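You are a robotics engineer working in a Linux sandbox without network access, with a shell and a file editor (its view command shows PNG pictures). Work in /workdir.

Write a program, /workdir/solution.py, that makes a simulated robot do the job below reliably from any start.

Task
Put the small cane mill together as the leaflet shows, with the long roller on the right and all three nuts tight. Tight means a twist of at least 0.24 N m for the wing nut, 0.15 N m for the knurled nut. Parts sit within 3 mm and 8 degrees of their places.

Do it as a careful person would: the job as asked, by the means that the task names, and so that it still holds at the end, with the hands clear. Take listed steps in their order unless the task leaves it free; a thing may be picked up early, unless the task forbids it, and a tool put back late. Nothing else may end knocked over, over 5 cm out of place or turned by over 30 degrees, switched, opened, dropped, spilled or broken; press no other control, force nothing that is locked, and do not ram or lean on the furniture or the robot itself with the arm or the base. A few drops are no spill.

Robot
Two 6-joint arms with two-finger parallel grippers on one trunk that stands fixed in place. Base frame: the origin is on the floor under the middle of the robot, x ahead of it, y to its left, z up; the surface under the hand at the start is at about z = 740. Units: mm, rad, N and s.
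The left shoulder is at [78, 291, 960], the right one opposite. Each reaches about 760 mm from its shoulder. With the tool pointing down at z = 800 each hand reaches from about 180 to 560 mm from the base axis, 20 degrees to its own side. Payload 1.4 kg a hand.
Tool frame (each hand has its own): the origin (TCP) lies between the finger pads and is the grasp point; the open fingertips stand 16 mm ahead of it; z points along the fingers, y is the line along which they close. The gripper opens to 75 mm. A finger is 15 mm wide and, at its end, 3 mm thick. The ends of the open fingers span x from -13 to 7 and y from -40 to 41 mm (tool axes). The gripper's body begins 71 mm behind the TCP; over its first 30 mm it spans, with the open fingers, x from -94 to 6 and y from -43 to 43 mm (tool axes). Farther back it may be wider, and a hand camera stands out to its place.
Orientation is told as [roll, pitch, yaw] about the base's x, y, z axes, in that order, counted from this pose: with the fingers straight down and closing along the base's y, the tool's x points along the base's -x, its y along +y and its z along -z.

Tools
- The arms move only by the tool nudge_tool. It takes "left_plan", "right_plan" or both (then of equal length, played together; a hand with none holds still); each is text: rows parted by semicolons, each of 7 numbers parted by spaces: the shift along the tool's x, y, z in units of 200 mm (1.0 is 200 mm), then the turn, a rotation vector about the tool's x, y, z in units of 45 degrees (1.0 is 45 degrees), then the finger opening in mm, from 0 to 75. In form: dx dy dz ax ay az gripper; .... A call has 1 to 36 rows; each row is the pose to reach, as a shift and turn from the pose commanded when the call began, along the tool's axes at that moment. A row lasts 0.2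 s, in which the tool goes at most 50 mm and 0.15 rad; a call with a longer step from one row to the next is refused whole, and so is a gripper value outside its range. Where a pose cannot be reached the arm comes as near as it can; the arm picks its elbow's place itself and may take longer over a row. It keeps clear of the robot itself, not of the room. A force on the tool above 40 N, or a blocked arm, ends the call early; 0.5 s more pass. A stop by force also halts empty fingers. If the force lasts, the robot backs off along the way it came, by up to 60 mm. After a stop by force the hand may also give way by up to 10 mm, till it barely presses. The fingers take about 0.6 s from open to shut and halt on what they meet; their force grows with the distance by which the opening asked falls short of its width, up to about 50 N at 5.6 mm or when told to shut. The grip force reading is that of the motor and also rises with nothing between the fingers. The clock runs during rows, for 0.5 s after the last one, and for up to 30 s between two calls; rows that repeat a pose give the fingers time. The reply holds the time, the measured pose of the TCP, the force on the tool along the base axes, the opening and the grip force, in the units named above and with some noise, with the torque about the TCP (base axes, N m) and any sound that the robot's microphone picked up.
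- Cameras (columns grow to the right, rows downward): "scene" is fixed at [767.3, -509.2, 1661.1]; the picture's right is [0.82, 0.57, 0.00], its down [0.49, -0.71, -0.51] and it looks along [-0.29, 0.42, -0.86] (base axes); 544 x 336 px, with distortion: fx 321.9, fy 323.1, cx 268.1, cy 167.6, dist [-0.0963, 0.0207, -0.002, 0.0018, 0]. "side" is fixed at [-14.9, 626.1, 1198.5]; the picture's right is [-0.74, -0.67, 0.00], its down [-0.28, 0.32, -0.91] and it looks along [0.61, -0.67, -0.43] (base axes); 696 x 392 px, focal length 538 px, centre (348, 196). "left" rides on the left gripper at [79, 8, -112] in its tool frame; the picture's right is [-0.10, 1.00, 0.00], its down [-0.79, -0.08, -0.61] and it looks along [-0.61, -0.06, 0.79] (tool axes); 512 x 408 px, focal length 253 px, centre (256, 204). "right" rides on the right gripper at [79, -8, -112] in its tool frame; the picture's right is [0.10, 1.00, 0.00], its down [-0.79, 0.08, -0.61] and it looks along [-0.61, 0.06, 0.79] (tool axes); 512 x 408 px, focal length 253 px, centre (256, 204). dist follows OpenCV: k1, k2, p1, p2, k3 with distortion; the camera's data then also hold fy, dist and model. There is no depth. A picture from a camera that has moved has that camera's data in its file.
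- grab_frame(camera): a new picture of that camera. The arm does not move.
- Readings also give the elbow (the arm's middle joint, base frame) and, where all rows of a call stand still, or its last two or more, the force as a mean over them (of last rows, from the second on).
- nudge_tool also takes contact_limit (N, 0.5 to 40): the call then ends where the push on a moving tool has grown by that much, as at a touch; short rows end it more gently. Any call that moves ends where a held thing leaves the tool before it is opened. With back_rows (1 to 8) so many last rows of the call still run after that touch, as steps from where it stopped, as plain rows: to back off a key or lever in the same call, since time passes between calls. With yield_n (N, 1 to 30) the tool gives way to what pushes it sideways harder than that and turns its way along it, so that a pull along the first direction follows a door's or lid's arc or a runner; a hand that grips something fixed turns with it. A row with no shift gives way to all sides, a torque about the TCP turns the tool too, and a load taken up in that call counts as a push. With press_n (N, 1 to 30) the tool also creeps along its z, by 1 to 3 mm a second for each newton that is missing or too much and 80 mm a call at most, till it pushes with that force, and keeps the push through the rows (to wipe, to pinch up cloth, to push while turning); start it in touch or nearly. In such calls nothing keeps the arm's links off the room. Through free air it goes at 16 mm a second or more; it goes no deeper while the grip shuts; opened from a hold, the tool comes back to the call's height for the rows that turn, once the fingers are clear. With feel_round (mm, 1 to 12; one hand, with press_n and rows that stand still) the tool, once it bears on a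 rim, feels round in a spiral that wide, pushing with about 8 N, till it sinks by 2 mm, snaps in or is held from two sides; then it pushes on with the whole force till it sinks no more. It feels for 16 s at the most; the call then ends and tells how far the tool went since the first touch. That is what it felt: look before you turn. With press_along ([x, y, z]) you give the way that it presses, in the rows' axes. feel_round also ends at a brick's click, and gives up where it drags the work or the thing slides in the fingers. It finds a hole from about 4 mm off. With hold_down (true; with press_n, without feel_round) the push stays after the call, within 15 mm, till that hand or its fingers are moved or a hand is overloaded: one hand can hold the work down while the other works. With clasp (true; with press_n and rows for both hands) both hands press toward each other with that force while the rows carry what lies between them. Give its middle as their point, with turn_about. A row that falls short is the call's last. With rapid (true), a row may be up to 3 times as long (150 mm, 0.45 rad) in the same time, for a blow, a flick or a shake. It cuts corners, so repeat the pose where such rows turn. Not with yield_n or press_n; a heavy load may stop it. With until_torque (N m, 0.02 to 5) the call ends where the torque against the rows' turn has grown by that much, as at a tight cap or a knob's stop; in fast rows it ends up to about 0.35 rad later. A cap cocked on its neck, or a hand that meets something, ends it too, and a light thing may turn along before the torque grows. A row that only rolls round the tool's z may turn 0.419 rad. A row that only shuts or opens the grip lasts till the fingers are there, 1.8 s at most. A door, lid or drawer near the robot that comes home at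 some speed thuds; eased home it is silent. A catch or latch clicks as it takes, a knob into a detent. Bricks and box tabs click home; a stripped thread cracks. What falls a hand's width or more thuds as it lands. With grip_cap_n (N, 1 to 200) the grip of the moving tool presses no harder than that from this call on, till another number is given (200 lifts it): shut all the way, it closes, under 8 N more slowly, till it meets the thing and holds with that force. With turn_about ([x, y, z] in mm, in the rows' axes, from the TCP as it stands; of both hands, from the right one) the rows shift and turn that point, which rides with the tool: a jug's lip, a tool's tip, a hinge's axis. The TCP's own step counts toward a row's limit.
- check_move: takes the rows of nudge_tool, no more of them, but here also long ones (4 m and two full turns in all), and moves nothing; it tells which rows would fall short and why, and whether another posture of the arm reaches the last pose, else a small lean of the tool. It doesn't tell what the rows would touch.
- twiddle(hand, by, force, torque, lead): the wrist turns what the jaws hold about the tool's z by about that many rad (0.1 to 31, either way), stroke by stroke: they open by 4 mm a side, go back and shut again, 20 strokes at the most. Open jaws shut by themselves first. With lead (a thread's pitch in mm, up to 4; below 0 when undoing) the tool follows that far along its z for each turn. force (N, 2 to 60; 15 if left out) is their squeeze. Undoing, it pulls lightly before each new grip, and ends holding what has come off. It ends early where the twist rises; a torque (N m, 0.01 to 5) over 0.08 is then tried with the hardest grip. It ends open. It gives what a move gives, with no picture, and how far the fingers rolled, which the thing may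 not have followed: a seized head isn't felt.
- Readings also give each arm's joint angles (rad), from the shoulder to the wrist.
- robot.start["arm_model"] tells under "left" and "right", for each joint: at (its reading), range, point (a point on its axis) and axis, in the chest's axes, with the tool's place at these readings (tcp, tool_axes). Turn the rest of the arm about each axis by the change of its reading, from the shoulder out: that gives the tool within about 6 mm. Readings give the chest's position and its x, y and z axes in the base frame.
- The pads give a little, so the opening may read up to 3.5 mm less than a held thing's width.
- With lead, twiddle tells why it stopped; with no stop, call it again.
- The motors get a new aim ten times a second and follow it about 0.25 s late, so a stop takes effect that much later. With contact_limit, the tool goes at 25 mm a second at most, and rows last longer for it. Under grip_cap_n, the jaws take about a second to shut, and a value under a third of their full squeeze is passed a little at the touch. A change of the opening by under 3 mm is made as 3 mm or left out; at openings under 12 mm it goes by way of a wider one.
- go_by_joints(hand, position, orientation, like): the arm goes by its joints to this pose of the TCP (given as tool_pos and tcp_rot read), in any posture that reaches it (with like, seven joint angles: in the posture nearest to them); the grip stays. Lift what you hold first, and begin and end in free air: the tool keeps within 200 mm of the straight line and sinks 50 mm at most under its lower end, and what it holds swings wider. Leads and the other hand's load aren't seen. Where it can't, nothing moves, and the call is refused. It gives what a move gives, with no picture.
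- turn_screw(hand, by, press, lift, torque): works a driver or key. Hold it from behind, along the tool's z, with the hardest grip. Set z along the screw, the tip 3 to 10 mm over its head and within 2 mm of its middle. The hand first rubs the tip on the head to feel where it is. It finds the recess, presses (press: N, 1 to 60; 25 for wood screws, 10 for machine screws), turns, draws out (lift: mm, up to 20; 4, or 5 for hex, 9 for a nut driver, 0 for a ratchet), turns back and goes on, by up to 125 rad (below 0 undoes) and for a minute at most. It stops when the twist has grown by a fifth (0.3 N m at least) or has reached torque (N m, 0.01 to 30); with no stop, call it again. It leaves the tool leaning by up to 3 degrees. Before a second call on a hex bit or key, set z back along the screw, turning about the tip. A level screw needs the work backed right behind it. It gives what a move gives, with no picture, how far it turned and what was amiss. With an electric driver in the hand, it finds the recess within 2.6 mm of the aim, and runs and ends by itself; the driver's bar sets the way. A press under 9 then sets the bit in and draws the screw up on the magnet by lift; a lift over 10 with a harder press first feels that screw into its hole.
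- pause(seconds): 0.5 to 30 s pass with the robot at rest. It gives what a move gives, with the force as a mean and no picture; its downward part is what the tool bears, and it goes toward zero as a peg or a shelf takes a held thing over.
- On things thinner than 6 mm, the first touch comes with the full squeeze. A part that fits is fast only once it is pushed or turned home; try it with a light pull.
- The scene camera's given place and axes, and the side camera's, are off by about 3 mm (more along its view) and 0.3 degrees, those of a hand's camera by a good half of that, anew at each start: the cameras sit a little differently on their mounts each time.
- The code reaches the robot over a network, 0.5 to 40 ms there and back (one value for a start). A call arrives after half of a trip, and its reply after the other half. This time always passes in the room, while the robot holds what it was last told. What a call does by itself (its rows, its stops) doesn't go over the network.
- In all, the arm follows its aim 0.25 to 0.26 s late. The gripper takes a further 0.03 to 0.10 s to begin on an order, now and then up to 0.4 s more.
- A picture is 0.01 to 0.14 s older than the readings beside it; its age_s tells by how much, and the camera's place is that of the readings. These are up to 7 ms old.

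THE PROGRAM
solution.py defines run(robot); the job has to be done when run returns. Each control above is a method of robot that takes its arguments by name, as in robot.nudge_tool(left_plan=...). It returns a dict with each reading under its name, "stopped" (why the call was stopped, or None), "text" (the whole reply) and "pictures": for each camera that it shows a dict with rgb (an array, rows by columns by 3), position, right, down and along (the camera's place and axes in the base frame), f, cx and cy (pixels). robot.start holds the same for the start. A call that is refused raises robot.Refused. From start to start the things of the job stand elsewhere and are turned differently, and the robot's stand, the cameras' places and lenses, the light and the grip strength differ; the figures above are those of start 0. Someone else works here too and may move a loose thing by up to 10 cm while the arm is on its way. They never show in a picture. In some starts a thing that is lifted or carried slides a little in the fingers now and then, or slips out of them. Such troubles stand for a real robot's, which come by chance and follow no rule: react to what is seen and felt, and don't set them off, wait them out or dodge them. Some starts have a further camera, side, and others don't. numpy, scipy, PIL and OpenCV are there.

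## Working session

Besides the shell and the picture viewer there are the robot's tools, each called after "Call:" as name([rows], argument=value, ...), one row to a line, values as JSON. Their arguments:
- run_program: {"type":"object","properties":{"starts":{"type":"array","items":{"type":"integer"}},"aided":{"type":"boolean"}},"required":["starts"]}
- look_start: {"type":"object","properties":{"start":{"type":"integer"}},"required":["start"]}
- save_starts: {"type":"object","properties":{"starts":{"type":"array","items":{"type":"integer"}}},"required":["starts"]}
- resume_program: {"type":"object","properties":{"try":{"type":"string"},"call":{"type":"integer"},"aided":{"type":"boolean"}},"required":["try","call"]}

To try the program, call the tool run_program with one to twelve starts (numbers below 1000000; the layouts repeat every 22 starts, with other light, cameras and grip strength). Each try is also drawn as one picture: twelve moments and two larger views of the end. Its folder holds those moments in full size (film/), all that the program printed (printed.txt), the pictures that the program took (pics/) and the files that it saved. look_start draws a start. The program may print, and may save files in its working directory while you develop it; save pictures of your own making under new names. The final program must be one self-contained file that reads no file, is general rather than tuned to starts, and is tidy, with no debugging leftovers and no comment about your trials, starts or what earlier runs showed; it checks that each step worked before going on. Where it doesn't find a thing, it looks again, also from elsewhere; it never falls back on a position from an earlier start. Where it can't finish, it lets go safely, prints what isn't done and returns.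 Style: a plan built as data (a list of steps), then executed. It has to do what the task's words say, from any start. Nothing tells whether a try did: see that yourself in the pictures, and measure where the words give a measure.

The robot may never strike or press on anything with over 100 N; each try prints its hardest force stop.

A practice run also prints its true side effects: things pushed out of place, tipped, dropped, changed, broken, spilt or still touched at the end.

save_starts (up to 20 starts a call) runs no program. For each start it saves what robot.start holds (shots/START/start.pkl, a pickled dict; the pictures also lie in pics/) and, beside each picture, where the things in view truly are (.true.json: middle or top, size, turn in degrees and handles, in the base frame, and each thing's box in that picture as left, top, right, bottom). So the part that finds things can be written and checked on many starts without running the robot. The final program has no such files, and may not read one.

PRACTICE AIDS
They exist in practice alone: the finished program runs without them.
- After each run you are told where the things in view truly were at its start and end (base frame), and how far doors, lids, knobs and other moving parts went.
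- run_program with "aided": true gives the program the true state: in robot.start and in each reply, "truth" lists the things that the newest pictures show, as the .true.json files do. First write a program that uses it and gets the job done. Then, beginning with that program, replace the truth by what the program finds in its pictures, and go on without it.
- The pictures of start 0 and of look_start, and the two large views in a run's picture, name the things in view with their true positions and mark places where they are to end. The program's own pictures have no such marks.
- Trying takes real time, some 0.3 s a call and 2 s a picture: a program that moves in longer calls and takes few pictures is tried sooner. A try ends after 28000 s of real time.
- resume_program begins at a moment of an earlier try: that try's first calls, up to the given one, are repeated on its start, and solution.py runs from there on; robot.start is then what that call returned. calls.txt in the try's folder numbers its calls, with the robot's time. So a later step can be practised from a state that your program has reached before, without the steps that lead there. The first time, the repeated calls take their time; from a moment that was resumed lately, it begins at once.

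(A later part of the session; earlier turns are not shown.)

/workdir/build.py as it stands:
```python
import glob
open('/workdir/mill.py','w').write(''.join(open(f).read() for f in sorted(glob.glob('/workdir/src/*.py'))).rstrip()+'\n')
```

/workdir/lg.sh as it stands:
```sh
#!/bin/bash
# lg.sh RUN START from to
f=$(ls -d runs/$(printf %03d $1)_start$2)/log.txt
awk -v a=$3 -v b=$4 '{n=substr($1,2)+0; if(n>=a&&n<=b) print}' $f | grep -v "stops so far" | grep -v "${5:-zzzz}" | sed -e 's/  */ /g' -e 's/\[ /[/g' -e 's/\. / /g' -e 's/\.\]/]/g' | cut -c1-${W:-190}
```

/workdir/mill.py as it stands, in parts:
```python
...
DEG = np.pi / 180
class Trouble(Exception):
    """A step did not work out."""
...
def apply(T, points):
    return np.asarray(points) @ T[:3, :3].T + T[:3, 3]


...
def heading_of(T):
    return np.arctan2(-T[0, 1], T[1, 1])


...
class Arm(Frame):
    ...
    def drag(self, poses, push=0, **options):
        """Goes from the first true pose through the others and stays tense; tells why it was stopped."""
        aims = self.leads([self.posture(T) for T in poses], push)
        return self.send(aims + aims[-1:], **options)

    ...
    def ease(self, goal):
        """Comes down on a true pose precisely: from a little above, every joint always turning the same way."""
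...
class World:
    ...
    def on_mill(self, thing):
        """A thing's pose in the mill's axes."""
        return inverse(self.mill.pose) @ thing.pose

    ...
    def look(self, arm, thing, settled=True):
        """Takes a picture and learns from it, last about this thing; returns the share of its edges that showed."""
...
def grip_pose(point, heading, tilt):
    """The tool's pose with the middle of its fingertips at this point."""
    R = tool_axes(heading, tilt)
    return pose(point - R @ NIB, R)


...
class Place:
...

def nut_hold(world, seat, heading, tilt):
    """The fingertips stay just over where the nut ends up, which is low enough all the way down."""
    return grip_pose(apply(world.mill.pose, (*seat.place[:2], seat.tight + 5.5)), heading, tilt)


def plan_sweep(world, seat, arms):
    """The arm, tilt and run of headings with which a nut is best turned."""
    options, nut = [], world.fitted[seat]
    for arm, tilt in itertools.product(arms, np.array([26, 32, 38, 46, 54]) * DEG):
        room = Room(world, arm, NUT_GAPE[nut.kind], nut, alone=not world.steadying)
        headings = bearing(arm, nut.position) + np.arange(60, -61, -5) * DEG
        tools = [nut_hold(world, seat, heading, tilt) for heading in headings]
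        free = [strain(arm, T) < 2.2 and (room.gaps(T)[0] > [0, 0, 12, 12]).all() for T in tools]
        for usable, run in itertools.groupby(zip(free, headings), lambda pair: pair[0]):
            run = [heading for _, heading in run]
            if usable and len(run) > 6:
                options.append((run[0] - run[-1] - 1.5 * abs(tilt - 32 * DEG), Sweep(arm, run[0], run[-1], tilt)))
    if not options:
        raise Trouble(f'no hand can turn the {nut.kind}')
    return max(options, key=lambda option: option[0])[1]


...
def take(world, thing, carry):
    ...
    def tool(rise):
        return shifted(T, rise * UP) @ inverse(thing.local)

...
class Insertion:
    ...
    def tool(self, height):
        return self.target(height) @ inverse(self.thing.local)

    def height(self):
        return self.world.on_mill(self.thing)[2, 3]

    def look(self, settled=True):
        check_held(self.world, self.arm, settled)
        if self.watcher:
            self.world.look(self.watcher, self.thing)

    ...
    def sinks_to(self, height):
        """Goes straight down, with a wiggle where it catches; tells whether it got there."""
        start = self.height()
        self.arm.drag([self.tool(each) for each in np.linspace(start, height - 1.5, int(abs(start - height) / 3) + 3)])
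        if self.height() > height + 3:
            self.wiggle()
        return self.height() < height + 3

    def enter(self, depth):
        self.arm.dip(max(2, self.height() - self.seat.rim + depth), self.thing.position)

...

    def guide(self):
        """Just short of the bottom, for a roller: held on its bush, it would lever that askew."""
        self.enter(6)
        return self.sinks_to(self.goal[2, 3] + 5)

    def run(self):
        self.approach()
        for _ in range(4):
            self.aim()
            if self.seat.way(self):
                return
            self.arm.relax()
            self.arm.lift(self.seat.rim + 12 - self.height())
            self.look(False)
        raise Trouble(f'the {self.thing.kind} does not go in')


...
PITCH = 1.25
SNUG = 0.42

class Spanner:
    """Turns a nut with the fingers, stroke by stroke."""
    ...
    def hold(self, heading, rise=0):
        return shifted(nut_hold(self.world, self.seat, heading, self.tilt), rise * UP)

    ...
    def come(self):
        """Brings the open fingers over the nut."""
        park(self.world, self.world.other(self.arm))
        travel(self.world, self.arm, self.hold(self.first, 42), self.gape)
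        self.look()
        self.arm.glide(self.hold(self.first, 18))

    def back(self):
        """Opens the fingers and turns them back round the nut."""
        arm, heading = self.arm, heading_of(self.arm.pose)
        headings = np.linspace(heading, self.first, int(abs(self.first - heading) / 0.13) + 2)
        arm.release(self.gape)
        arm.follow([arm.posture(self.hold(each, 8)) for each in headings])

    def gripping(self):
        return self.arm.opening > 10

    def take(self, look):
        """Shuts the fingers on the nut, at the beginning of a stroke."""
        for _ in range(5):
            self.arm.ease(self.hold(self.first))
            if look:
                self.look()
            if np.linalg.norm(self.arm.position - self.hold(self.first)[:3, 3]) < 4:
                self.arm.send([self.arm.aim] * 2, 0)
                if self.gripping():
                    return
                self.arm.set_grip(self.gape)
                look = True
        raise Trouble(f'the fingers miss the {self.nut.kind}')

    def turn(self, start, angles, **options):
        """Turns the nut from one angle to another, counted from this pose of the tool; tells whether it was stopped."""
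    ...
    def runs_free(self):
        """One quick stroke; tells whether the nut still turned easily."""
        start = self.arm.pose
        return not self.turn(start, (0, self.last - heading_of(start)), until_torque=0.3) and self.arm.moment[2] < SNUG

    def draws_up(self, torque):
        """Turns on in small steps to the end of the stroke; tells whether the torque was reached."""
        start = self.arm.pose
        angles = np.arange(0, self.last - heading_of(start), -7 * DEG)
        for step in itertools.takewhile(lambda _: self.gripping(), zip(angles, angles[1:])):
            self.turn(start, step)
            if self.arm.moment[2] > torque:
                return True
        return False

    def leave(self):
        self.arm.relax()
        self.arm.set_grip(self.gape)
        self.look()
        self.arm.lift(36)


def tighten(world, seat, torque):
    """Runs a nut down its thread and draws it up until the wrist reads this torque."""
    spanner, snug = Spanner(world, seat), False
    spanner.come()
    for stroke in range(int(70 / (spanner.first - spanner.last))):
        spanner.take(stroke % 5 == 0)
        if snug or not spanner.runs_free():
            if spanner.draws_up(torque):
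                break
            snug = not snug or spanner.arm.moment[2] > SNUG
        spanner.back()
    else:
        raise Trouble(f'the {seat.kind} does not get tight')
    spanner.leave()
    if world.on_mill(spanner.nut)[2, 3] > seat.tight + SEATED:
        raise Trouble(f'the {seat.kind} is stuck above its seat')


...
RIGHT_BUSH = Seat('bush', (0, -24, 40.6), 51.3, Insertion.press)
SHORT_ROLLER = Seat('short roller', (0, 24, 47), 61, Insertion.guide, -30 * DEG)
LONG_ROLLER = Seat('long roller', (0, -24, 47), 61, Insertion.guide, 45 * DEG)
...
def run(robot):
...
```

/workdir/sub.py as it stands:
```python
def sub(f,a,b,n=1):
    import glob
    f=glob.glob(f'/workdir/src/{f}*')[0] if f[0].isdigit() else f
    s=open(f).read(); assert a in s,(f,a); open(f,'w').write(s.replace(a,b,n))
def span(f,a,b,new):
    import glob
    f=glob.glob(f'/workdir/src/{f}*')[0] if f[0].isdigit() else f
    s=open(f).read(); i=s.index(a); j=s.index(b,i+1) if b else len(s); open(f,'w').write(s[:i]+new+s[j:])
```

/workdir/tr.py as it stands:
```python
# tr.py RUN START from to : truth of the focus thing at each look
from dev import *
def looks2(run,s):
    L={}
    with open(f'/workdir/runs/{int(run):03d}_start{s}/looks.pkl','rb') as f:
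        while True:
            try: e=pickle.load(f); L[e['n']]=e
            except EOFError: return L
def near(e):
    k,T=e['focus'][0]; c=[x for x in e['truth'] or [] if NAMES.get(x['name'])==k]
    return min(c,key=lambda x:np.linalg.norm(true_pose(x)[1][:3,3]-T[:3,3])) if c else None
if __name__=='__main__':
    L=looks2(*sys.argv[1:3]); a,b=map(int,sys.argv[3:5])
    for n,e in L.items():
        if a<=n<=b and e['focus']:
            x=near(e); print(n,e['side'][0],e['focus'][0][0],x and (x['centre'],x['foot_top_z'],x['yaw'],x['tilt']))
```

Call:
resume_program(try="045_start8", call=181, aided=true)

```text
start 8: the program ran to its end; ended at 1397 s after 782 calls; force stops 0; side effects: none; picture: runs/050_start8/film.png
truly, at the start (base frame, mm): brass bush middle [424.0, -7.0, 750.0], turned -123.0 degrees; short roller middle [627.0, 150.0, 799.0], turned -56.0 degrees; mill gear middle [679.0, -143.0, 749.0], turned -56.0 degrees; brass bush middle [522.0, 146.0, 750.0], turned -82.0 degrees; long roller middle [667.0, 90.0, 811.0], turned -56.0 degrees; mill gear middle [640.0, -309.0, 749.0], turned -112.0 degrees; bridge plate middle [432.0, 165.0, 757.0], turned -112.0 degrees; mill crank middle [572.0, -299.0, 770.0], turned -95.0 degrees; drain strainer middle [529.0, 251.0, 755.0], turned -121.0 degrees; wing nut middle [395.0, -119.0, 750.0], turned -8.0 degrees; wing nut middle [512.0, -343.0, 750.0], turned 0.0 degrees; knurled nut middle [412.0, -352.0, 747.0], turned -106.0 degrees; bridge rest middle [432.0, 165.0, 746.0], turned -112.0 degrees; drilled block middle [647.0, 120.0, 751.0], turned -56.0 degrees
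truly, at the end (base frame, mm): brass bush middle [535.0, -26.0, 791.0], turned -95.0 degrees; short roller middle [535.0, -26.0, 838.0], turned -29.0 degrees; mill gear middle [679.0, -143.0, 749.0], turned -56.0 degrees; brass bush middle [535.0, -74.0, 791.0], turned -112.0 degrees; long roller middle [667.0, 90.0, 811.0], turned -56.0 degrees; mill gear middle [640.0, -309.0, 749.0], turned -112.0 degrees; bridge plate middle [432.0, 165.0, 757.0], turned -112.0 degrees; mill crank middle [572.0, -299.0, 770.0], turned -95.0 degrees; drain strainer middle [475.0, -50.0, 795.0], turned -146.0 degrees; wing nut middle [395.0, -119.0, 750.0], turned -8.0 degrees; wing nut middle [512.0, -343.0, 750.0], turned 0.0 degrees; knurled nut middle [412.0, -352.0, 747.0], turned -106.0 degrees; drilled block middle [647.0, 120.0, 751.0], turned -56.0 degrees; bridge rest middle [432.0, 165.0, 746.0], turned -112.0 degrees; cane mill leaflet middle [855.0, -144.0, 873.0], turned -91.0 degrees
24 [535, -26, 838] t0 b791/0/-94 | 49 [535, -25, 838] t1 b791/1/-95 | odd at 61 7.8 ('[535, -26, 838] t0', 'b791/0/-95', True)
odd at 64 7.7 ('[535, -26, 838] t0', 'b791/0/-95', True)
odd at 66 7.8 ('[535, -26, 838] t0', 'b791/0/-95', True)
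odd at 67 7.7 ('[534, -26, 838] t0', 'b791/0/-95', True)
odd at 72 7.8 ('[535, -26, 838] t0', 'b791/0/-95', True)
74 [535, -26, 838] t0 b791/0/-95 | odd at 76 7.7 ('[535, -27, 838] t0', 'b791/0/-95', True)
odd at 89 7.8 ('[535, -26, 838] t0', 'b791/0/-95', True)
odd at 90 7.8 ('[535, -26, 838] t0', 'b791/0/-95', True)
odd at 96 7.8 ('[535, -26, 838] t0', 'b791/0/-95', True)
99 [535, -26, 838] t0 b791/0/-95 | odd at 103 7.8 ('[535, -26, 838] t0', 'b791/0/-95', True)
odd at 104 7.8 ('[535, -26, 838] t0', 'b791/0/-95', True)
odd at 105 0.0 ('[535, -26, 838] t0', 'b791/0/-95', True)
odd at 106 7.8 ('[535, -26, 838] t0', 'b791/0/-95', True)
odd at 109 7.7 ('[535, -26, 838] t0', 'b791/0/-95', True)
odd at 111 7.7 ('[535, -26, 838] t0', 'b791/0/-95', True)
odd at 112 7.8 ('[535, -26, 838] t0', 'b791/0/-95', True)
odd at 113 7.8 ('[535, -25, 838] t0', 'b791/0/-95', True)
odd at 114 7.8 ('[535, -25, 838] t1', 'b791/0/-95', True)
odd at 115 7.8 ('[535, -26, 838] t0', 'b791/0/-95', True)
odd at 116 7.7 ('[534, -26, 838] t0', 'b791/0/-95', True)
odd at 117 7.8 ('[535, -25, 838] t1', 'b791/0/-95', True)
odd at 118 7.8 ('[535, -25, 838] t1', 'b791/0/-95', True)
odd at 119 7.8 ('[535, -26, 838] t0', 'b791/0/-95', True)
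heights [-0.8 -0.6 -0.5 -0.3 -0.1] ups [2.5 3.8 6.7 9.4] last [3.4 4.7] [-0.4 -0.2] real 1231
```

```bash
cd /workdir; python3 - <<'E'
from sub import *
span('85',"    def guide(self):","    def run(self):",'''    def land(self):
        """Upright and softly, with no push, for a roller: it would lever its bush askew or jump out of it."""
        bottom = self.goal[2, 3]
        self.enter(6)
        if not self.sinks_to(bottom + 6):
            return False
        self.look()
        for depth in (1, 3):
            self.arm.drag([self.tool(each) for each in np.linspace(self.height(), bottom - depth, 8)])
            if self.height() < bottom + 1:
                break
        return self.height() < bottom + 3

''')
sub('95',"Insertion.guide","Insertion.land",2)
E
python3 build.py; ./lg.sh 42 9 940 1050 "key every" | grep -v "ease\|set_grip" | cut -c1-150 | head -70
```

```text
#940 1826s drag r moved [-0.5 0.8 0.3] turn -7 F [-7.7 -4.3 1.5] M [-0.01 -0.04 0.17] open 24.6
#941 1827s drag r moved [-0.1 1.2 -0.3] turn -7 F [-8.7 -6 0.7] M [-0.04 -0.04 0.16] open 24.6
#942 1828s drag r moved [0.1 1.1 0.4] turn -7 F [-10 -7.2 0.8] M [0.08 -0.09 0.16] open 24.6
#943 1829s drag r moved [-0.2 0.5 0.1] turn -7 F [-10.3 -7.9 -0.7] M [-0.08 -0.02 0.18] open 24.6
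#944 1830s drag r moved [0.1 1 0 ] turn -7 F [-9.2 -8.5 0.6] M [0.05 -0.01 0.14] open 24.6
#945 1831s drag r moved [-0.3 0.4 0.1] turn -7 F [-10.3 -10.1 -0.6] M [-0.02 0.08 0.16] open 24.6
#946 1832s drag r moved [0.8 1.1 -0 ] turn -7 F [-10.8 -10.6 -0.3] M [0.03 -0.06 0.11] open 24.6
#947 1833s drag r moved [-0 0.4 0.1] turn -7 F [-12.3 -10.4 0.3] M [0.1 0.03 0.1 ] open 24.6
#952 1849s drag r moved [-6 13.3 1.5] turn -119 F [-12 -10.5 -0.3] M [0.06 0.05 0.09] open 23.4
#956 1858s look r knurled nut uns OK 0.50/129 mill 0.67 [-0.7 -23.9 165.9] lean 0.3 yaw 85 | err [1.7 0.1 0.2] tilt 0 yaw 9.0
#958 1862s look r knurled nut uns OK 0.56/132 mill 0.69 [-0.7 -23.9 165.8] lean 0.3 yaw 82 | err [1.7 0.1 0.2] tilt 0 yaw 9.0
#960 1868s drag r moved [-5.2 11.1 2 ] turn -119 F [-11.8 -10.6 -1.1] M [0.12 0.03 0.11] open 24.3
#965 1883s STOPPED stopped in row 13 (right hand): the torque grew by the amount asked; the commanded pose is now the measured one
#965 1883s key stopped in row 13 (right hand) the torque grew by the amount asked; the commanded pose is now the measured one
#966 1884s drag r moved [-8.4 5.6 1.6] turn -71 F [-0.5 -0.8 0.3] M [0.09 -0.12 0.03] open 23.1
#967 1885s drag r moved [-0.9 2.7 0.5] turn -6 F [-9.6 -7 1.8] M [0.03 -0.11 0.19] open 23.1
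#968 1886s drag r moved [0.1 1.3 0.1] turn -7 F [-10.2 -7.6 1.1] M [0.07 -0.13 0.17] open 23.1
#969 1887s drag r moved [-0.3 1.2 0.2] turn -7 F [-9.9 -8.2 0.6] M [0.09 -0.09 0.14] open 23.1
#970 1888s drag r moved [0.1 1.4 0 ] turn -7 F [-10.7 -7.7 0.1] M [0.09 -0.07 0.16] open 23.1
#971 1888s drag r moved [0.3 1.6 0.1] turn -7 F [-7.9 -6.5 0.5] M [0.13 -0.05 0.15] open 23.1
#972 1890s drag r moved [0.2 0.9 -0 ] turn -6 F [-11.9 -10 -0.4] M [0.13 -0.01 0.21] open 23.1
#973 1890s drag r moved [0.4 1.1 0.1] turn -6 F [-14 -11 -0.6] M [0.26 0.01 0.33] open 23.1
#978 1902s drag r moved [-1.4 1.1 -0 ] turn -6 F [14.7 2.4 4.2] M [0.01 0.11 0.16] open 24.6
#979 1903s drag r moved [-0.7 0.4 0.2] turn -7 F [13.5 2.6 6 ] M [0.04 0.1 0.12] open 24.6
#980 1904s drag r moved [-0.8 0.5 0.2] turn -7 F [11.6 2.6 3.2] M [-0.05 0.02 0.13] open 24.6
#981 1905s drag r moved [-0.4 0.5 0.1] turn -7 F [12.3 3.2 4 ] M [0.06 0.01 0.16] open 24.6
#982 1906s drag r moved [-1.1 0.2 0.2] turn -7 F [12.1 2.8 4.2] M [-0.06 0.11 0.16] open 24.6
#983 1906s drag r moved [-0.7 0.7 0.2] turn -7 F [11 3.5 3.2] M [-0.07 0.07 0.16] open 24.6
#984 1907s drag r moved [-0.5 0.8 -0.1] turn -7 F [11.4 3.4 3.4] M [0 0.05 0.15] open 24.6
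#985 1908s drag r moved [-0.6 0.8 0 ] turn -7 F [9 2.7 2.9] M [-0.04 0.09 0.18] open 24.6
#986 1909s drag r moved [-0.3 0.8 0.2] turn -7 F [9 2.7 3.9] M [-0.14 0.17 0.18] open 24.6
#987 1910s drag r moved [-0.4 0.8 0.6] turn -7 F [-9.4 -6.5 1.5] M [0.08 -0.02 0.16] open 24.6
#988 1911s drag r moved [0.4 0.9 0 ] turn -6 F [-10.3 -6.8 0.9] M [0.03 -0.22 0.34] open 24.6
#989 1912s drag r moved [1.7 0.9 -0 ] turn -7 F [-8.9 -6.4 0.2] M [-0.07 -0.13 0.32] open 23.4
#990 1913s drag r moved [0.5 0.7 0.1] turn -7 F [-9.7 -7.2 0.1] M [-0.16 -0.13 0.31] open 23.1
#991 1914s drag r moved [-0.3 0.3 0 ] turn -8 F [-9.8 -7.6 0.3] M [-0.13 -0.09 0.15] open 23.1
#992 1915s drag r moved [-0.1 0.3 0.1] turn -7 F [-9.6 -8.8 -0.2] M [-0.06 -0.01 0.13] open 23.1
#993 1916s drag r moved [0.2 0.4 0.1] turn -7 F [-10.2 -9.8 0 ] M [-0.1 0 0.15] open 23.1
#994 1917s drag r moved [-0.2 0.6 -0 ] turn -7 F [-12.1 -10.7 -0.1] M [-0.1 0.05 0.12] open 23.1
#999 1932s drag r moved [-7.1 12.8 1.9] turn -119 F [-11.7 -10.1 -0.1] M [0.1 0.12 0.12] open 24.6
#1004 1948s drag r moved [-6.6 14 2 ] turn -119 F [-12.9 -10.7 -0.4] M [0.11 0.05 0.13] open 24.3
#1008 1957s look r knurled nut uns OK 0.56/128 mill 0.73 [-0.7 -23.9 164.2] lean 0.3 yaw -170 | err [1.6 0.1 0.5] tilt 0 yaw 135.0
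#1010 1963s drag r moved [-6.7 13.2 1.8] turn -119 F [-11.7 -10.1 -0.3] M [0.09 -0.04 0.13] open 23.1
#1015 1978s drag r moved [-6.4 12.2 2.3] turn -118 F [-9.3 -9.7 -0.2] M [0.03 -0.02 0.12] open 24.6
#1020 1994s drag r moved [-7.5 13.7 1.9] turn -119 F [-11.6 -9.8 -0.3] M [0.01 0.04 0.11] open 24.3
#1025 2011s drag r moved [-6.7 13.2 1.9] turn -119 F [-11.6 -10.8 0.3] M [0.02 0.08 0.14] open 23.1
#1032 2034s drag r moved [-6.4 13.8 2.2] turn -119 F [-11.4 -10.9 0.1] M [0.14 0.11 0.29] open 24.6
#1036 2044s look r knurled nut uns OK 0.64/125 mill 0.69 [-0.7 -23.9 162.8] lean 0.3 yaw -49 | err [1.7 -0.9 0.2] tilt 0 yaw -106.0
#1038 2047s look r knurled nut uns OK 0.60/124 mill 0.69 [-0.7 -23.9 163 ] lean 0.3 yaw -56 | err [1.7 -0.9 0.3] tilt 0 yaw -106.0
#1040 2051s STOPPED stopped in row 5 (right hand): the torque grew by the amount asked; the commanded pose is now the measured one
#1040 2051s key stopped in row 5 (right hand) the torque grew by the amount asked; the commanded pose is now the measured one
#1041 2052s drag r moved [-4.1 -1.2 0.3] turn -19 F [0.2 0.4 -0.2] M [-0.03 0.12 0.04] open 23.1
#1042 2053s drag r moved [-2 1.1 0.5] turn -4 F [13.7 2.4 4.5] M [-0.16 0.2 0.58] open 23.1
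#1043 2054s drag r moved [-1.4 0.3 0.4] turn -6 F [12.7 2.1 4.8] M [-0.28 0.45 0.75] open 23.1
#1046 2056s look r knurled nut uns OK 0.43/125 mill 0.59 [-0.9 -23.8 162.9] lean 0.3 yaw -85 | err [3.5 -0.8 0.2] tilt 1 yaw -123.0
#1047 2059s glide r moved [1.8 0.5 32.5] F [3.7 0.2 0 ] open 44.1
#1047 2059s lift r 36.0 moved [1.8 0.5 32.5] F [3.7 0.2 0 ] open 44.1
#1047 2059s ===== 21 let go of the crank
#1050 2065s glide l moved [-0.4 0.2 37.3] F [-6.7 2.5 -2.4] open 39.9
```

```bash
cd /workdir; ./lg.sh 42 9 830 932 "key every" | grep -v "set_grip" | cut -c1-150 | head -75
```

```text
#830 1631s look l knurled nut OK 0.58/86 mill 0.71 [-0.6 -24 169 ] lean 0.4 yaw 30 | err [1.8 -0 0.3] tilt 0 yaw -55.0
#830 1631s ===== 19 hold the crank
#832 1638s travel r [300 -380 1020] miss [2 -0 1] cpu 0.5 sim 6
#834 1641s travel l [601 13 961] miss [-0 1 -2] cpu 0.5 sim 4
#835 1641s look l crank OK 0.63/260 mill 0.00 [-0.8 -24.3 150.9] lean 7.4 yaw 47 | err [-0.3 -2.9 15.2] tilt 7 yaw 46.0
#836 1644s glide l moved [-1.2 1.5 -29.3] F [-1.1 -0.2 0.5] open 44.1
#837 1647s ease l miss [2.1 0.1 0.6] [0 -0.1 -0.1] trail [-5 0 3 -7 -2 1] w 0.0 q3 1.53
#838 1647s look l crank OK 0.78/249 mill 0.00 [-0.8 -24.5 150.8] lean 7.6 yaw 46 | err [-0.3 -3.1 15.2] tilt 7 yaw 46.0
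#839 1650s ease l miss [1.4 -0 1.7] [0 -0.1 0.1] trail [-5 0 6 -10 -2 1] w 0.0 q3 1.53
#840 1650s look l crank OK 0.80/247 mill 0.00 [-0.8 -24.5 150.8] lean 7.6 yaw 46 | err [-0.3 -3.1 15.1] tilt 7 yaw 46.0
#841 1653s ease l miss [0.2 -0.6 0.6] [-0.1 0.1 0 ] trail [-5 -0 7 -10 -2 0] w 0.0 q3 1.54
#842 1653s look l crank OK 0.78/243 mill 0.00 [-0.8 -24.5 150.8] lean 7.6 yaw 46 | err [-0.3 -3.1 15.1] tilt 7 yaw 46.0
#844 1657s glide l moved [-0.8 0.6 -0 ] F [1.4 0.4 -2 ] open 21.0
#844 1657s ===== 20 tighten the knurled nut
#846 1663s travel r [536 -83 964] miss [-1 -2 1] cpu 0.3 sim 6
#847 1663s look r knurled nut uns OK 0.56/133 mill 0.61 [-0.6 -24 168.9] lean 0.6 yaw 27 | err [1.8 -0 0.2] tilt 0 yaw -56.0
#848 1665s glide r moved [-2.1 -0 -28.2] F [-1.9 -0.3 -1.6] open 44.1
#849 1668s ease r miss [1.3 0.7 1 ] [-0 -0.1 0.2] trail [-1 -7 12 -16 -2 -4] w 0.0 q3 0.80
#850 1668s look r knurled nut uns OK 0.33/130 mill 0.67 [-0.4 -23.9 169.2] lean 0.3 yaw 24 | err [1.9 0.1 0.6] tilt 0 yaw -56.0
#852 1675s drag r moved [-7.4 10.5 1.3] turn -119 F [-11.7 -10.7 -0.3] M [0.05 0.11 0.19] open 23.4
#855 1684s ease r miss [1.3 0.3 1.7] [0.3 -0.5 0 ] trail [-1 -5 11 -13 -1 -3] w 0.0 q3 0.86
#857 1690s drag r moved [-7.8 12.4 1.3] turn -119 F [-11.9 -10.4 0.5] M [0.05 0.08 0.15] open 24.6
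#860 1700s ease r miss [0.9 0.5 1.1] [0.1 -0.2 -0.1] trail [-1 -5 12 -12 -1 -4] w 0.0 q3 0.86
#862 1705s drag r moved [-7.7 12.4 1.5] turn -119 F [-11.8 -10.9 -0.3] M [0.01 0.07 0.18] open 24.6
#865 1714s ease r miss [0 1.1 -2.2] [-0 0.1 0.4] trail [-1 -7 14 -13 -0 -3] w 0.0 q3 0.85
#867 1719s STOPPED stopped in row 12 (right hand): the torque grew by the amount asked; the commanded pose is now the measured one
#867 1719s key stopped in row 12 (right hand) the torque grew by the amount asked; the commanded pose is now the measured one
#868 1720s drag r moved [-6.3 5.1 0.8] turn -68 F [-0.8 -0.4 0.8] M [0.16 -0.27 0.1 ] open 23.1
#869 1721s drag r moved [-0.6 2.5 0.7] turn -4 F [-10.7 -8.3 0.2] M [0.29 -0.39 0.71] open 23.4
#872 1723s look r knurled nut uns OK 0.59/130 mill 0.54 [-0.4 -23.8 167.6] lean 0.3 yaw -46 | err [1.9 0.1 -0 ] tilt 0 yaw -122.0
#873 1726s glide r moved [1.1 -0.2 30.2] F [0.6 -0.2 -1.9] open 44.4
#873 1726s lift r 36.0 moved [1.1 -0.2 30.2] F [0.6 -0.2 -1.9] open 44.4
#873 1726s TROUBLE the knurled nut is stuck above its seat @ tighten
#876 1734s travel r [300 -380 1020] miss [2 -0 1] cpu 0.5 sim 6
#878 1739s travel r [536 -83 964] miss [0 -2 1] cpu 0.3 sim 6
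#879 1739s look r knurled nut uns OK 0.55/133 mill 0.64 [-0.7 -23.9 167.7] lean 0.3 yaw -47 | err [1.7 0 0 ] tilt 0 yaw -121.0
#880 1742s glide r moved [-4.8 0.9 -29 ] F [2.6 1.1 -0.4] open 44.1
#881 1745s ease r miss [-1.2 0 -2.4] [-0.3 0.2 0 ] trail [-2 -7 11 -12 -1 -3] w 0.0 q3 0.83
#882 1745s look r knurled nut uns OK 0.36/129 mill 0.69 [-0.6 -23.9 167.7] lean 0.2 yaw -49 | err [1.8 0.1 0.1] tilt 0 yaw -121.0
#884 1750s STOPPED stopped in row 13 (right hand): the torque grew by the amount asked; the commanded pose is now the measured one
#884 1750s key stopped in row 13 (right hand) the torque grew by the amount asked; the commanded pose is now the measured one
#885 1751s drag r moved [-6.7 4.6 1.3] turn -69 F [-1.1 0.4 -0.2] M [0.01 -0.04 0.08] open 23.1
#886 1752s drag r moved [-1.4 2.5 1 ] turn -5 F [-10.4 -6.9 0.6] M [0.12 -0.13 0.44] open 23.4
#887 1753s drag r moved [0 1.1 -0.1] turn -8 F [-10.4 -6.5 0.2] M [-0.03 -0.06 0.15] open 23.1
#888 1754s drag r moved [0.3 1.5 0.1] turn -7 F [-11.6 -7.1 0.6] M [0.05 -0.09 0.12] open 23.1
#889 1755s drag r moved [-0.1 0.9 -0.1] turn -7 F [-10.8 -8.3 -0.4] M [0.1 -0.05 0.17] open 23.1
#890 1756s drag r moved [0.1 1.2 0.2] turn -7 F [-7 -6.9 0.4] M [0.08 -0.02 0.23] open 23.4
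#891 1757s drag r moved [-0.1 1.1 -0.1] turn -7 F [-11.3 -9.5 -0.7] M [0.15 0.03 0.18] open 23.4
#892 1758s drag r moved [0.8 1.1 0.1] turn -7 F [-12.2 -11.5 -0.2] M [0.17 0.04 0.16] open 23.1
#895 1767s ease r miss [-0.5 -0.5 0.2] [-0.2 -0.1 -0 ] trail [-2 -6 9 -11 -2 -3] w 0.0 q3 0.83
#897 1769s drag r moved [-2 1.9 -0 ] turn -6 F [14.3 3 3.8] M [0 0.14 0.15] open 24.6
#898 1770s drag r moved [-0.7 0.7 0.2] turn -7 F [13.3 2.4 4.2] M [-0.02 0.12 0.15] open 24.6
#899 1771s drag r moved [-0.6 -0.1 0.1] turn -7 F [12.8 3.1 3.5] M [0.02 0.02 0.2 ] open 24.9
#900 1772s drag r moved [-0.9 0.6 -0.2] turn -7 F [12.5 4.3 4.3] M [-0.02 0.08 0.18] open 24.6
#901 1773s drag r moved [-0.1 0.8 0.4] turn -7 F [11.9 3.4 3.3] M [0.05 0.04 0.13] open 24.6
#902 1774s drag r moved [-1 0.6 0.1] turn -7 F [11.8 3.3 3.7] M [0 0.12 0.16] open 24.6
#903 1775s drag r moved [-0.8 0.8 0.3] turn -7 F [10.1 3.6 2.1] M [-0.06 0.04 0.13] open 24.6
#904 1776s drag r moved [-0.4 0.4 -0.3] turn -7 F [11 4.6 3.2] M [-0.06 0.16 0.18] open 24.6
#905 1777s drag r moved [-0.5 1 0.5] turn -7 F [7.3 2.4 3.7] M [-0.08 0.14 0.18] open 24.6
#906 1778s drag r moved [-0.5 0.9 -0 ] turn -7 F [-8.5 -6.2 1.1] M [0.06 -0.03 0.18] open 24.6
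#907 1778s drag r moved [0.2 1 0.4] turn -6 F [-10.1 -6.3 0.9] M [0.02 -0.06 0.22] open 24.6
#908 1780s drag r moved [0.2 1.2 -0 ] turn -7 F [-8.1 -5.6 1.5] M [0.03 -0.08 0.16] open 24.6
#909 1780s drag r moved [-0.3 0.7 -0.2] turn -7 F [-10.2 -7.7 -0.1] M [0.06 -0.11 0.18] open 24.6
#910 1781s drag r moved [0.3 1.2 0.2] turn -7 F [-9.8 -8.7 -0.2] M [0.12 -0.07 0.15] open 24.6
#911 1782s drag r moved [0.2 0.9 0.1] turn -7 F [-10.7 -8.7 0.4] M [0.1 -0.03 0.16] open 24.6
#912 1783s drag r moved [-0 0.7 0.2] turn -7 F [-9.9 -8.3 0 ] M [0.16 -0.01 0.16] open 24.6
#913 1784s drag r moved [0.1 0.5 -0.3] turn -7 F [-12 -10.6 -0.5] M [0.09 -0.06 0.1 ] open 24.6
#916 1794s ease r miss [-0.9 0.5 -1.9] [0.1 0.1 0.1] trail [-2 -5 6 -9 -2 -3] w 0.0 q3 0.84
#918 1799s STOPPED stopped in row 13 (right hand): the torque grew by the amount asked; the commanded pose is now the measured one
#918 1799s key stopped in row 13 (right hand) the torque grew by the amount asked; the commanded pose is now the measured one
#919 1800s drag r moved [-7.1 4.8 0.9] turn -69 F [-1.4 -0.9 0.8] M [0.06 -0.05 0.07] open 23.1
#920 1801s drag r moved [-0.6 2.6 0.7] turn -5 F [-8.9 -7.6 0.7] M [0.12 -0.13 0.44] open 23.4
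#921 1802s drag r moved [-0.1 0.7 0.1] turn -8 F [-10.2 -6.3 1 ] M [-0.03 -0.13 0.14] open 23.1
#922 1803s drag r moved [-0.8 1.2 -0.1] turn -8 F [-10.1 -7.3 0 ] M [0.05 -0.1 0.16] open 23.1
#923 1804s drag r moved [0.4 0.9 0.2] turn -7 F [-10.6 -7.9 0.6] M [0.11 -0.03 0.18] open 23.4
```

```bash
cd /workdir; for s in 9 11 19; do awk '/=====.*hold the crank/{f=1} /=====.*tighten the knurled/{f=0} f' runs/042_start$s/log.txt | tail -3 | cut -c1-170;  awk '/=====.*tighten the knurled/{f=1} /=====.*let go/{f=0} f' runs/042_start$s/log.txt | grep "ease" | awk '{gsub(/\[ */,"["); print $8}' | tr '\n' ' '; echo; done; python3 - <<'E'
from tr import *
for s in (9,11,19):
    L=looks2(42,s); o=[]
    for n,e in L.items():
        if e['focus'] and e['focus'][0][0] in('crank','knurled nut'):
            c=[x for x in e['truth'] if x['name']=='mill crank']
            if c and c[0]['centre'][2]>880: o.append('%d:%d/t%d/y%d'%(n,c[0]['centre'][2],c[0]['tilt'],c[0]['yaw']))
    print(s,' '.join(o[-22:]))
E
```

```text
#843 1655s set_grip l 0.0 moved [ 0.4  0.5 -0. ] F [0.4 0.5 0.1] open 21.0
#844 1657s key stops so far 1
#844 1657s glide l  moved [-0.8  0.6 -0. ] F [ 1.4  0.4 -2. ] open 21.0
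1. 1.7] 1.1] -2.2] -2.4] 0.2] -1.9] 1.6] 0.8] -4.6] 2.9] -2.7] -0.8] 0.8] 1.3] 2.2] 1.8] -1. -0.4] -7.7] -4.2] 0.3] 4.3] -4. 
#848 1678s set_grip l 0.0 moved [-0.4 -3.   5.6] F [-0.1 -0.3  0.2] open 21.4
#849 1680s key stops so far 2
#849 1680s glide l  moved [-0.8  1.1  0.6] F [ 2.1 -1.2 -2.8] open 21.4
2.9] 0. 0.7] -0.2] -0.6] 0.4] 2.2] 0. 1.5] -1.1] 1. 1.3] -4.9] -0.1] 1. -0.6] 1. -3.9] 1.5] -4.2] 1.5] 0.1] 
#816 1594s set_grip l 0.0 moved [ 0.8 -1.1  3.3] F [ 4.4 -1.3 -0.4] open 21.7
#817 1596s key stops so far 1
#817 1596s glide l  moved [-1.6  0.5  1.4] F [ 1.   0.1 -1.7] open 21.7
2.3] 1. -3.9] 1.6] 1.2] 0.8] 1.3] -5.4] -0.3] 2. -3.5] -1.1] 0. 2.7] 2.4] 3.2] 0.4] -0. -5.7] 1.5] -0.1] 1.6] -1. 
9 830:914/t7/y46 835:914/t7/y46 838:914/t7/y46 840:914/t7/y46 842:914/t7/y46 847:915/t6/y44 850:915/t6/y44 872:919/t6/y41 879:918/t6/y41 882:918/t6/y41 956:918/t6/y41 958:918/t6/y41 1008:919/t5/y41 1036:919/t0/y42 1038:919/t0/y42 1046:920/t1/y40 1056:919/t0/y39 1058:919/t0/y39 1060:919/t0/y39 1062:919/t0/y39 1067:919/t0/y16 1070:919/t0/y16
11 822:914/t7/y42 823:914/t7/y42 826:914/t7/y42 827:914/t7/y42 832:913/t8/y42 833:913/t8/y42 836:914/t7/y42 837:914/t7/y42 842:914/t7/y42 845:914/t7/y42 847:914/t7/y42 852:917/t5/y40 855:917/t5/y40 881:918/t4/y40 914:918/t4/y40 957:918/t4/y40 981:919/t1/y40 991:919/t0/y39 993:919/t0/y39 995:919/t0/y39 1000:919/t0/y16 1003:919/t0/y16
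19 796:915/t6/y47 797:915/t6/y47 802:913/t8/y48 803:913/t8/y48 806:914/t7/y48 807:914/t7/y48 812:914/t7/y48 815:914/t7/y48 820:916/t5/y47 823:916/t5/y47 850:917/t5/y47 901:918/t3/y46 927:918/t3/y46 929:918/t3/y46 955:919/t1/y46 965:919/t0/y46 967:919/t0/y46 969:919/t0/y46 974:919/t0/y22 976:919/t0/y22 981:919/t0/y16 984:919/t0/y16
```

```bash
cd /workdir; python3 ov.py 42 9 850 872 882 1046 -s 5 -b 60 -c 2 -r
```

```text
(no output)
```

View /workdir/v/a.png

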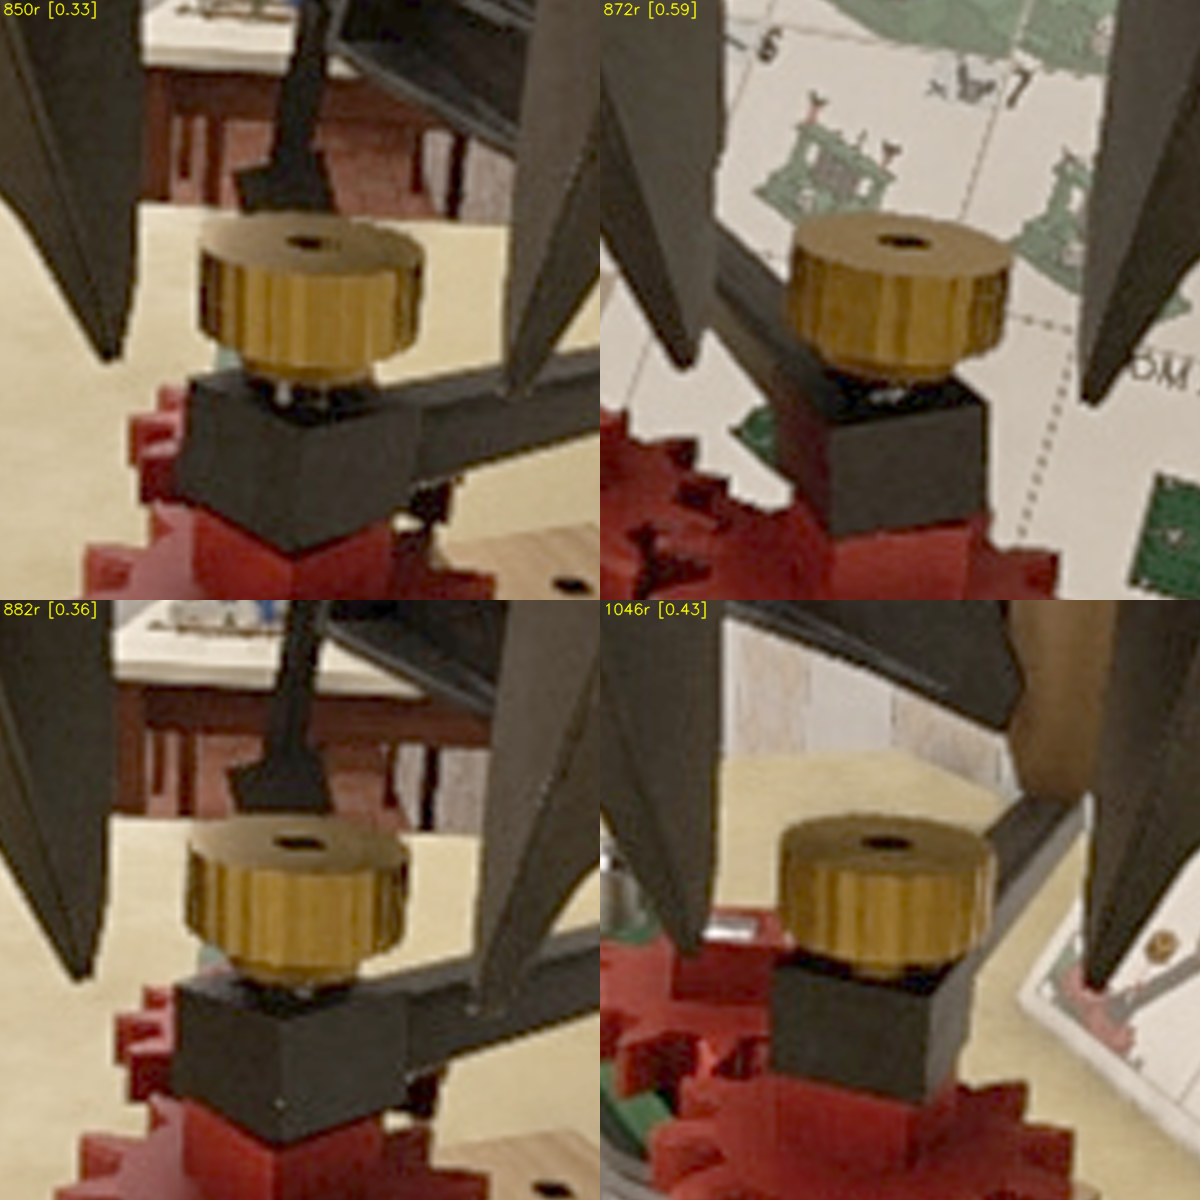

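```bash
cd /workdir; python3 - <<'E'
from sub import *
span('75',"def nut_hold(","def plan_sweep(",'''def nut_hold(world, seat, heading, tilt):
    """The fingertips go low on the nut, but stay clear of what lies under it."""
    height = (seat.tight + np.clip(world.on_mill(world.fitted[seat])[2, 3], seat.tight, seat.place[2])) / 2 + 6
    return grip_pose(apply(world.mill.pose, (*seat.place[:2], height)), heading, tilt)


''')
sub('90',"SNUG = 0.42","FREE, SNUG = 0.3, 0.42")
sub('90',"""        for _ in range(5):
            self.arm.ease(self.hold(self.first))
            if look:
                self.look()
            if np.linalg.norm(self.arm.position - self.hold(self.first)[:3, 3]) < 4:
""","""        for tolerance in (3, 3, 3.5, 4, 4, 4.5, 5):
            self.arm.ease(self.hold(self.first))
            if look:
                self.look()
            if np.linalg.norm(self.arm.position - self.hold(self.first)[:3, 3]) < tolerance:
""")
span('90',"    def draws_up(","    def leave(",'''    def draw_up(self, torque):
        """Turns on in small steps until the torque is reached or the stroke is over; returns the torques felt."""
        start, felt = self.arm.pose, [0]
        angles = np.arange(0, self.last - heading_of(start), -7 * DEG)
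        for step in itertools.takewhile(lambda _: self.gripping() and felt[-1] < torque, zip(angles, angles[1:])):
            self.turn(start, step)
            felt.append(self.arm.moment[2])
        return np.array(felt)

''')
span('90',"def tighten(","    spanner.leave()",'''def tighten(world, seat, torque):
    """Runs a nut down its thread and draws it up until the wrist reads this torque, and does so again in a new grip."""
    spanner, snug, proofs = Spanner(world, seat), False, 0
    spanner.come()
    for stroke in range(int(70 / (spanner.first - spanner.last))):
        spanner.take(stroke % 5 == 0)
        if snug or not spanner.runs_free():
            felt = spanner.draw_up(torque)
            proofs = proofs * ((felt < FREE).sum() < 7) + (felt[-1] >= torque)
            if proofs == 2:
                break
            snug = felt[-1] > SNUG or not snug
        spanner.back()
    else:
        raise Trouble(f'the {seat.kind} does not get tight')
''')
E
python3 build.py; sed -n '/^def tighten/,/^def hold_crank/p' mill.py; for s in 9 11 19; do awk '/=====.*tighten the (left|right)/{f=1} /=====.*put the/{f=0} f' runs/042_start$s/log.txt | grep "drag\|=====" | sed -e 's/.*turn \(-*[0-9]*\).*M \[ *[^ ]* *[^ ]* *\([^ ]*\) *\].*/\1:\2/' -e 's/.*=====.*/\n/' | tr '\n' ' ' | sed 's/-11[0-9]:0\.[01][0-9]* //g'; echo; done
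```

```text
def tighten(world, seat, torque):
    """Runs a nut down its thread and draws it up until the wrist reads this torque, and does so again in a new grip."""
    spanner, snug, proofs = Spanner(world, seat), False, 0
    spanner.come()
    for stroke in range(int(70 / (spanner.first - spanner.last))):
        spanner.take(stroke % 5 == 0)
        if snug or not spanner.runs_free():
            felt = spanner.draw_up(torque)
            proofs = proofs * ((felt < FREE).sum() < 7) + (felt[-1] >= torque)
            if proofs == 2:
                break
            snug = felt[-1] > SNUG or not snug
        spanner.back()
    else:
        raise Trouble(f'the {seat.kind} does not get tight')
    spanner.leave()
    if world.on_mill(spanner.nut)[2, 3] > seat.tight + SEATED:
        raise Trouble(f'the {seat.kind} is stuck above its seat')


def hold_crank(world, seat, nut_seat):
  -120:0.16 -73:0.1 -7:0.14 -6:0.08 -7:0.21 -7:0.19 -7:0.13 -6:0.17 -7:0.17 -6:0.29 -7:0.18 -7:0.38 -73:0.08 -9:-0.01 -73:0.08 -4:0.5 -7:0.55 -7:0.72 -6:0.88   -120:0.17 -120:0.15 -21:0.06 -4:0.72 -6:0.8 -7:0.93 
  -65:0. -6:-0.14 -7:0.02 -8:-0.26 -10:-0.79 -7:-0.39 -5:0.15 -6:0.17 -7:0.12 -7:0.18 -7:0.14 -7:0.15 -7:0.17 -7:0.33 -120:0.13 -120:0.15 -120:0.15 -120:0.19 -120:0.15 -88:0.01 -5:0.63 -6:0.82   -117:0.26 -120:0.16 -81:0.04 -4:0.54 -7:0.52 -7:0.69 -7:0.75 -7:0.92 
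  -108:0.22 -109:0.17 -109:0.15 -109:0.16 -109:0.15 -109:0.14 -109:0.15 -109:0.23 -109:0.17 -109:0.15 -108:0.22 -109:0.19 -110:0.2 -109:0.15 -109:0.17 -109:0.12 -108:0.15 -68:0.02 -4:0.53 -7:0.58 -7:0.66 -6:0.84   -120:0.16 -120:0.14 -119:0.21 -120:0.16 -120:0.15 -120:0.16 -81:-0.01 -4:0.51 -7:0.55 -6:0.66 -7:0.85 
```

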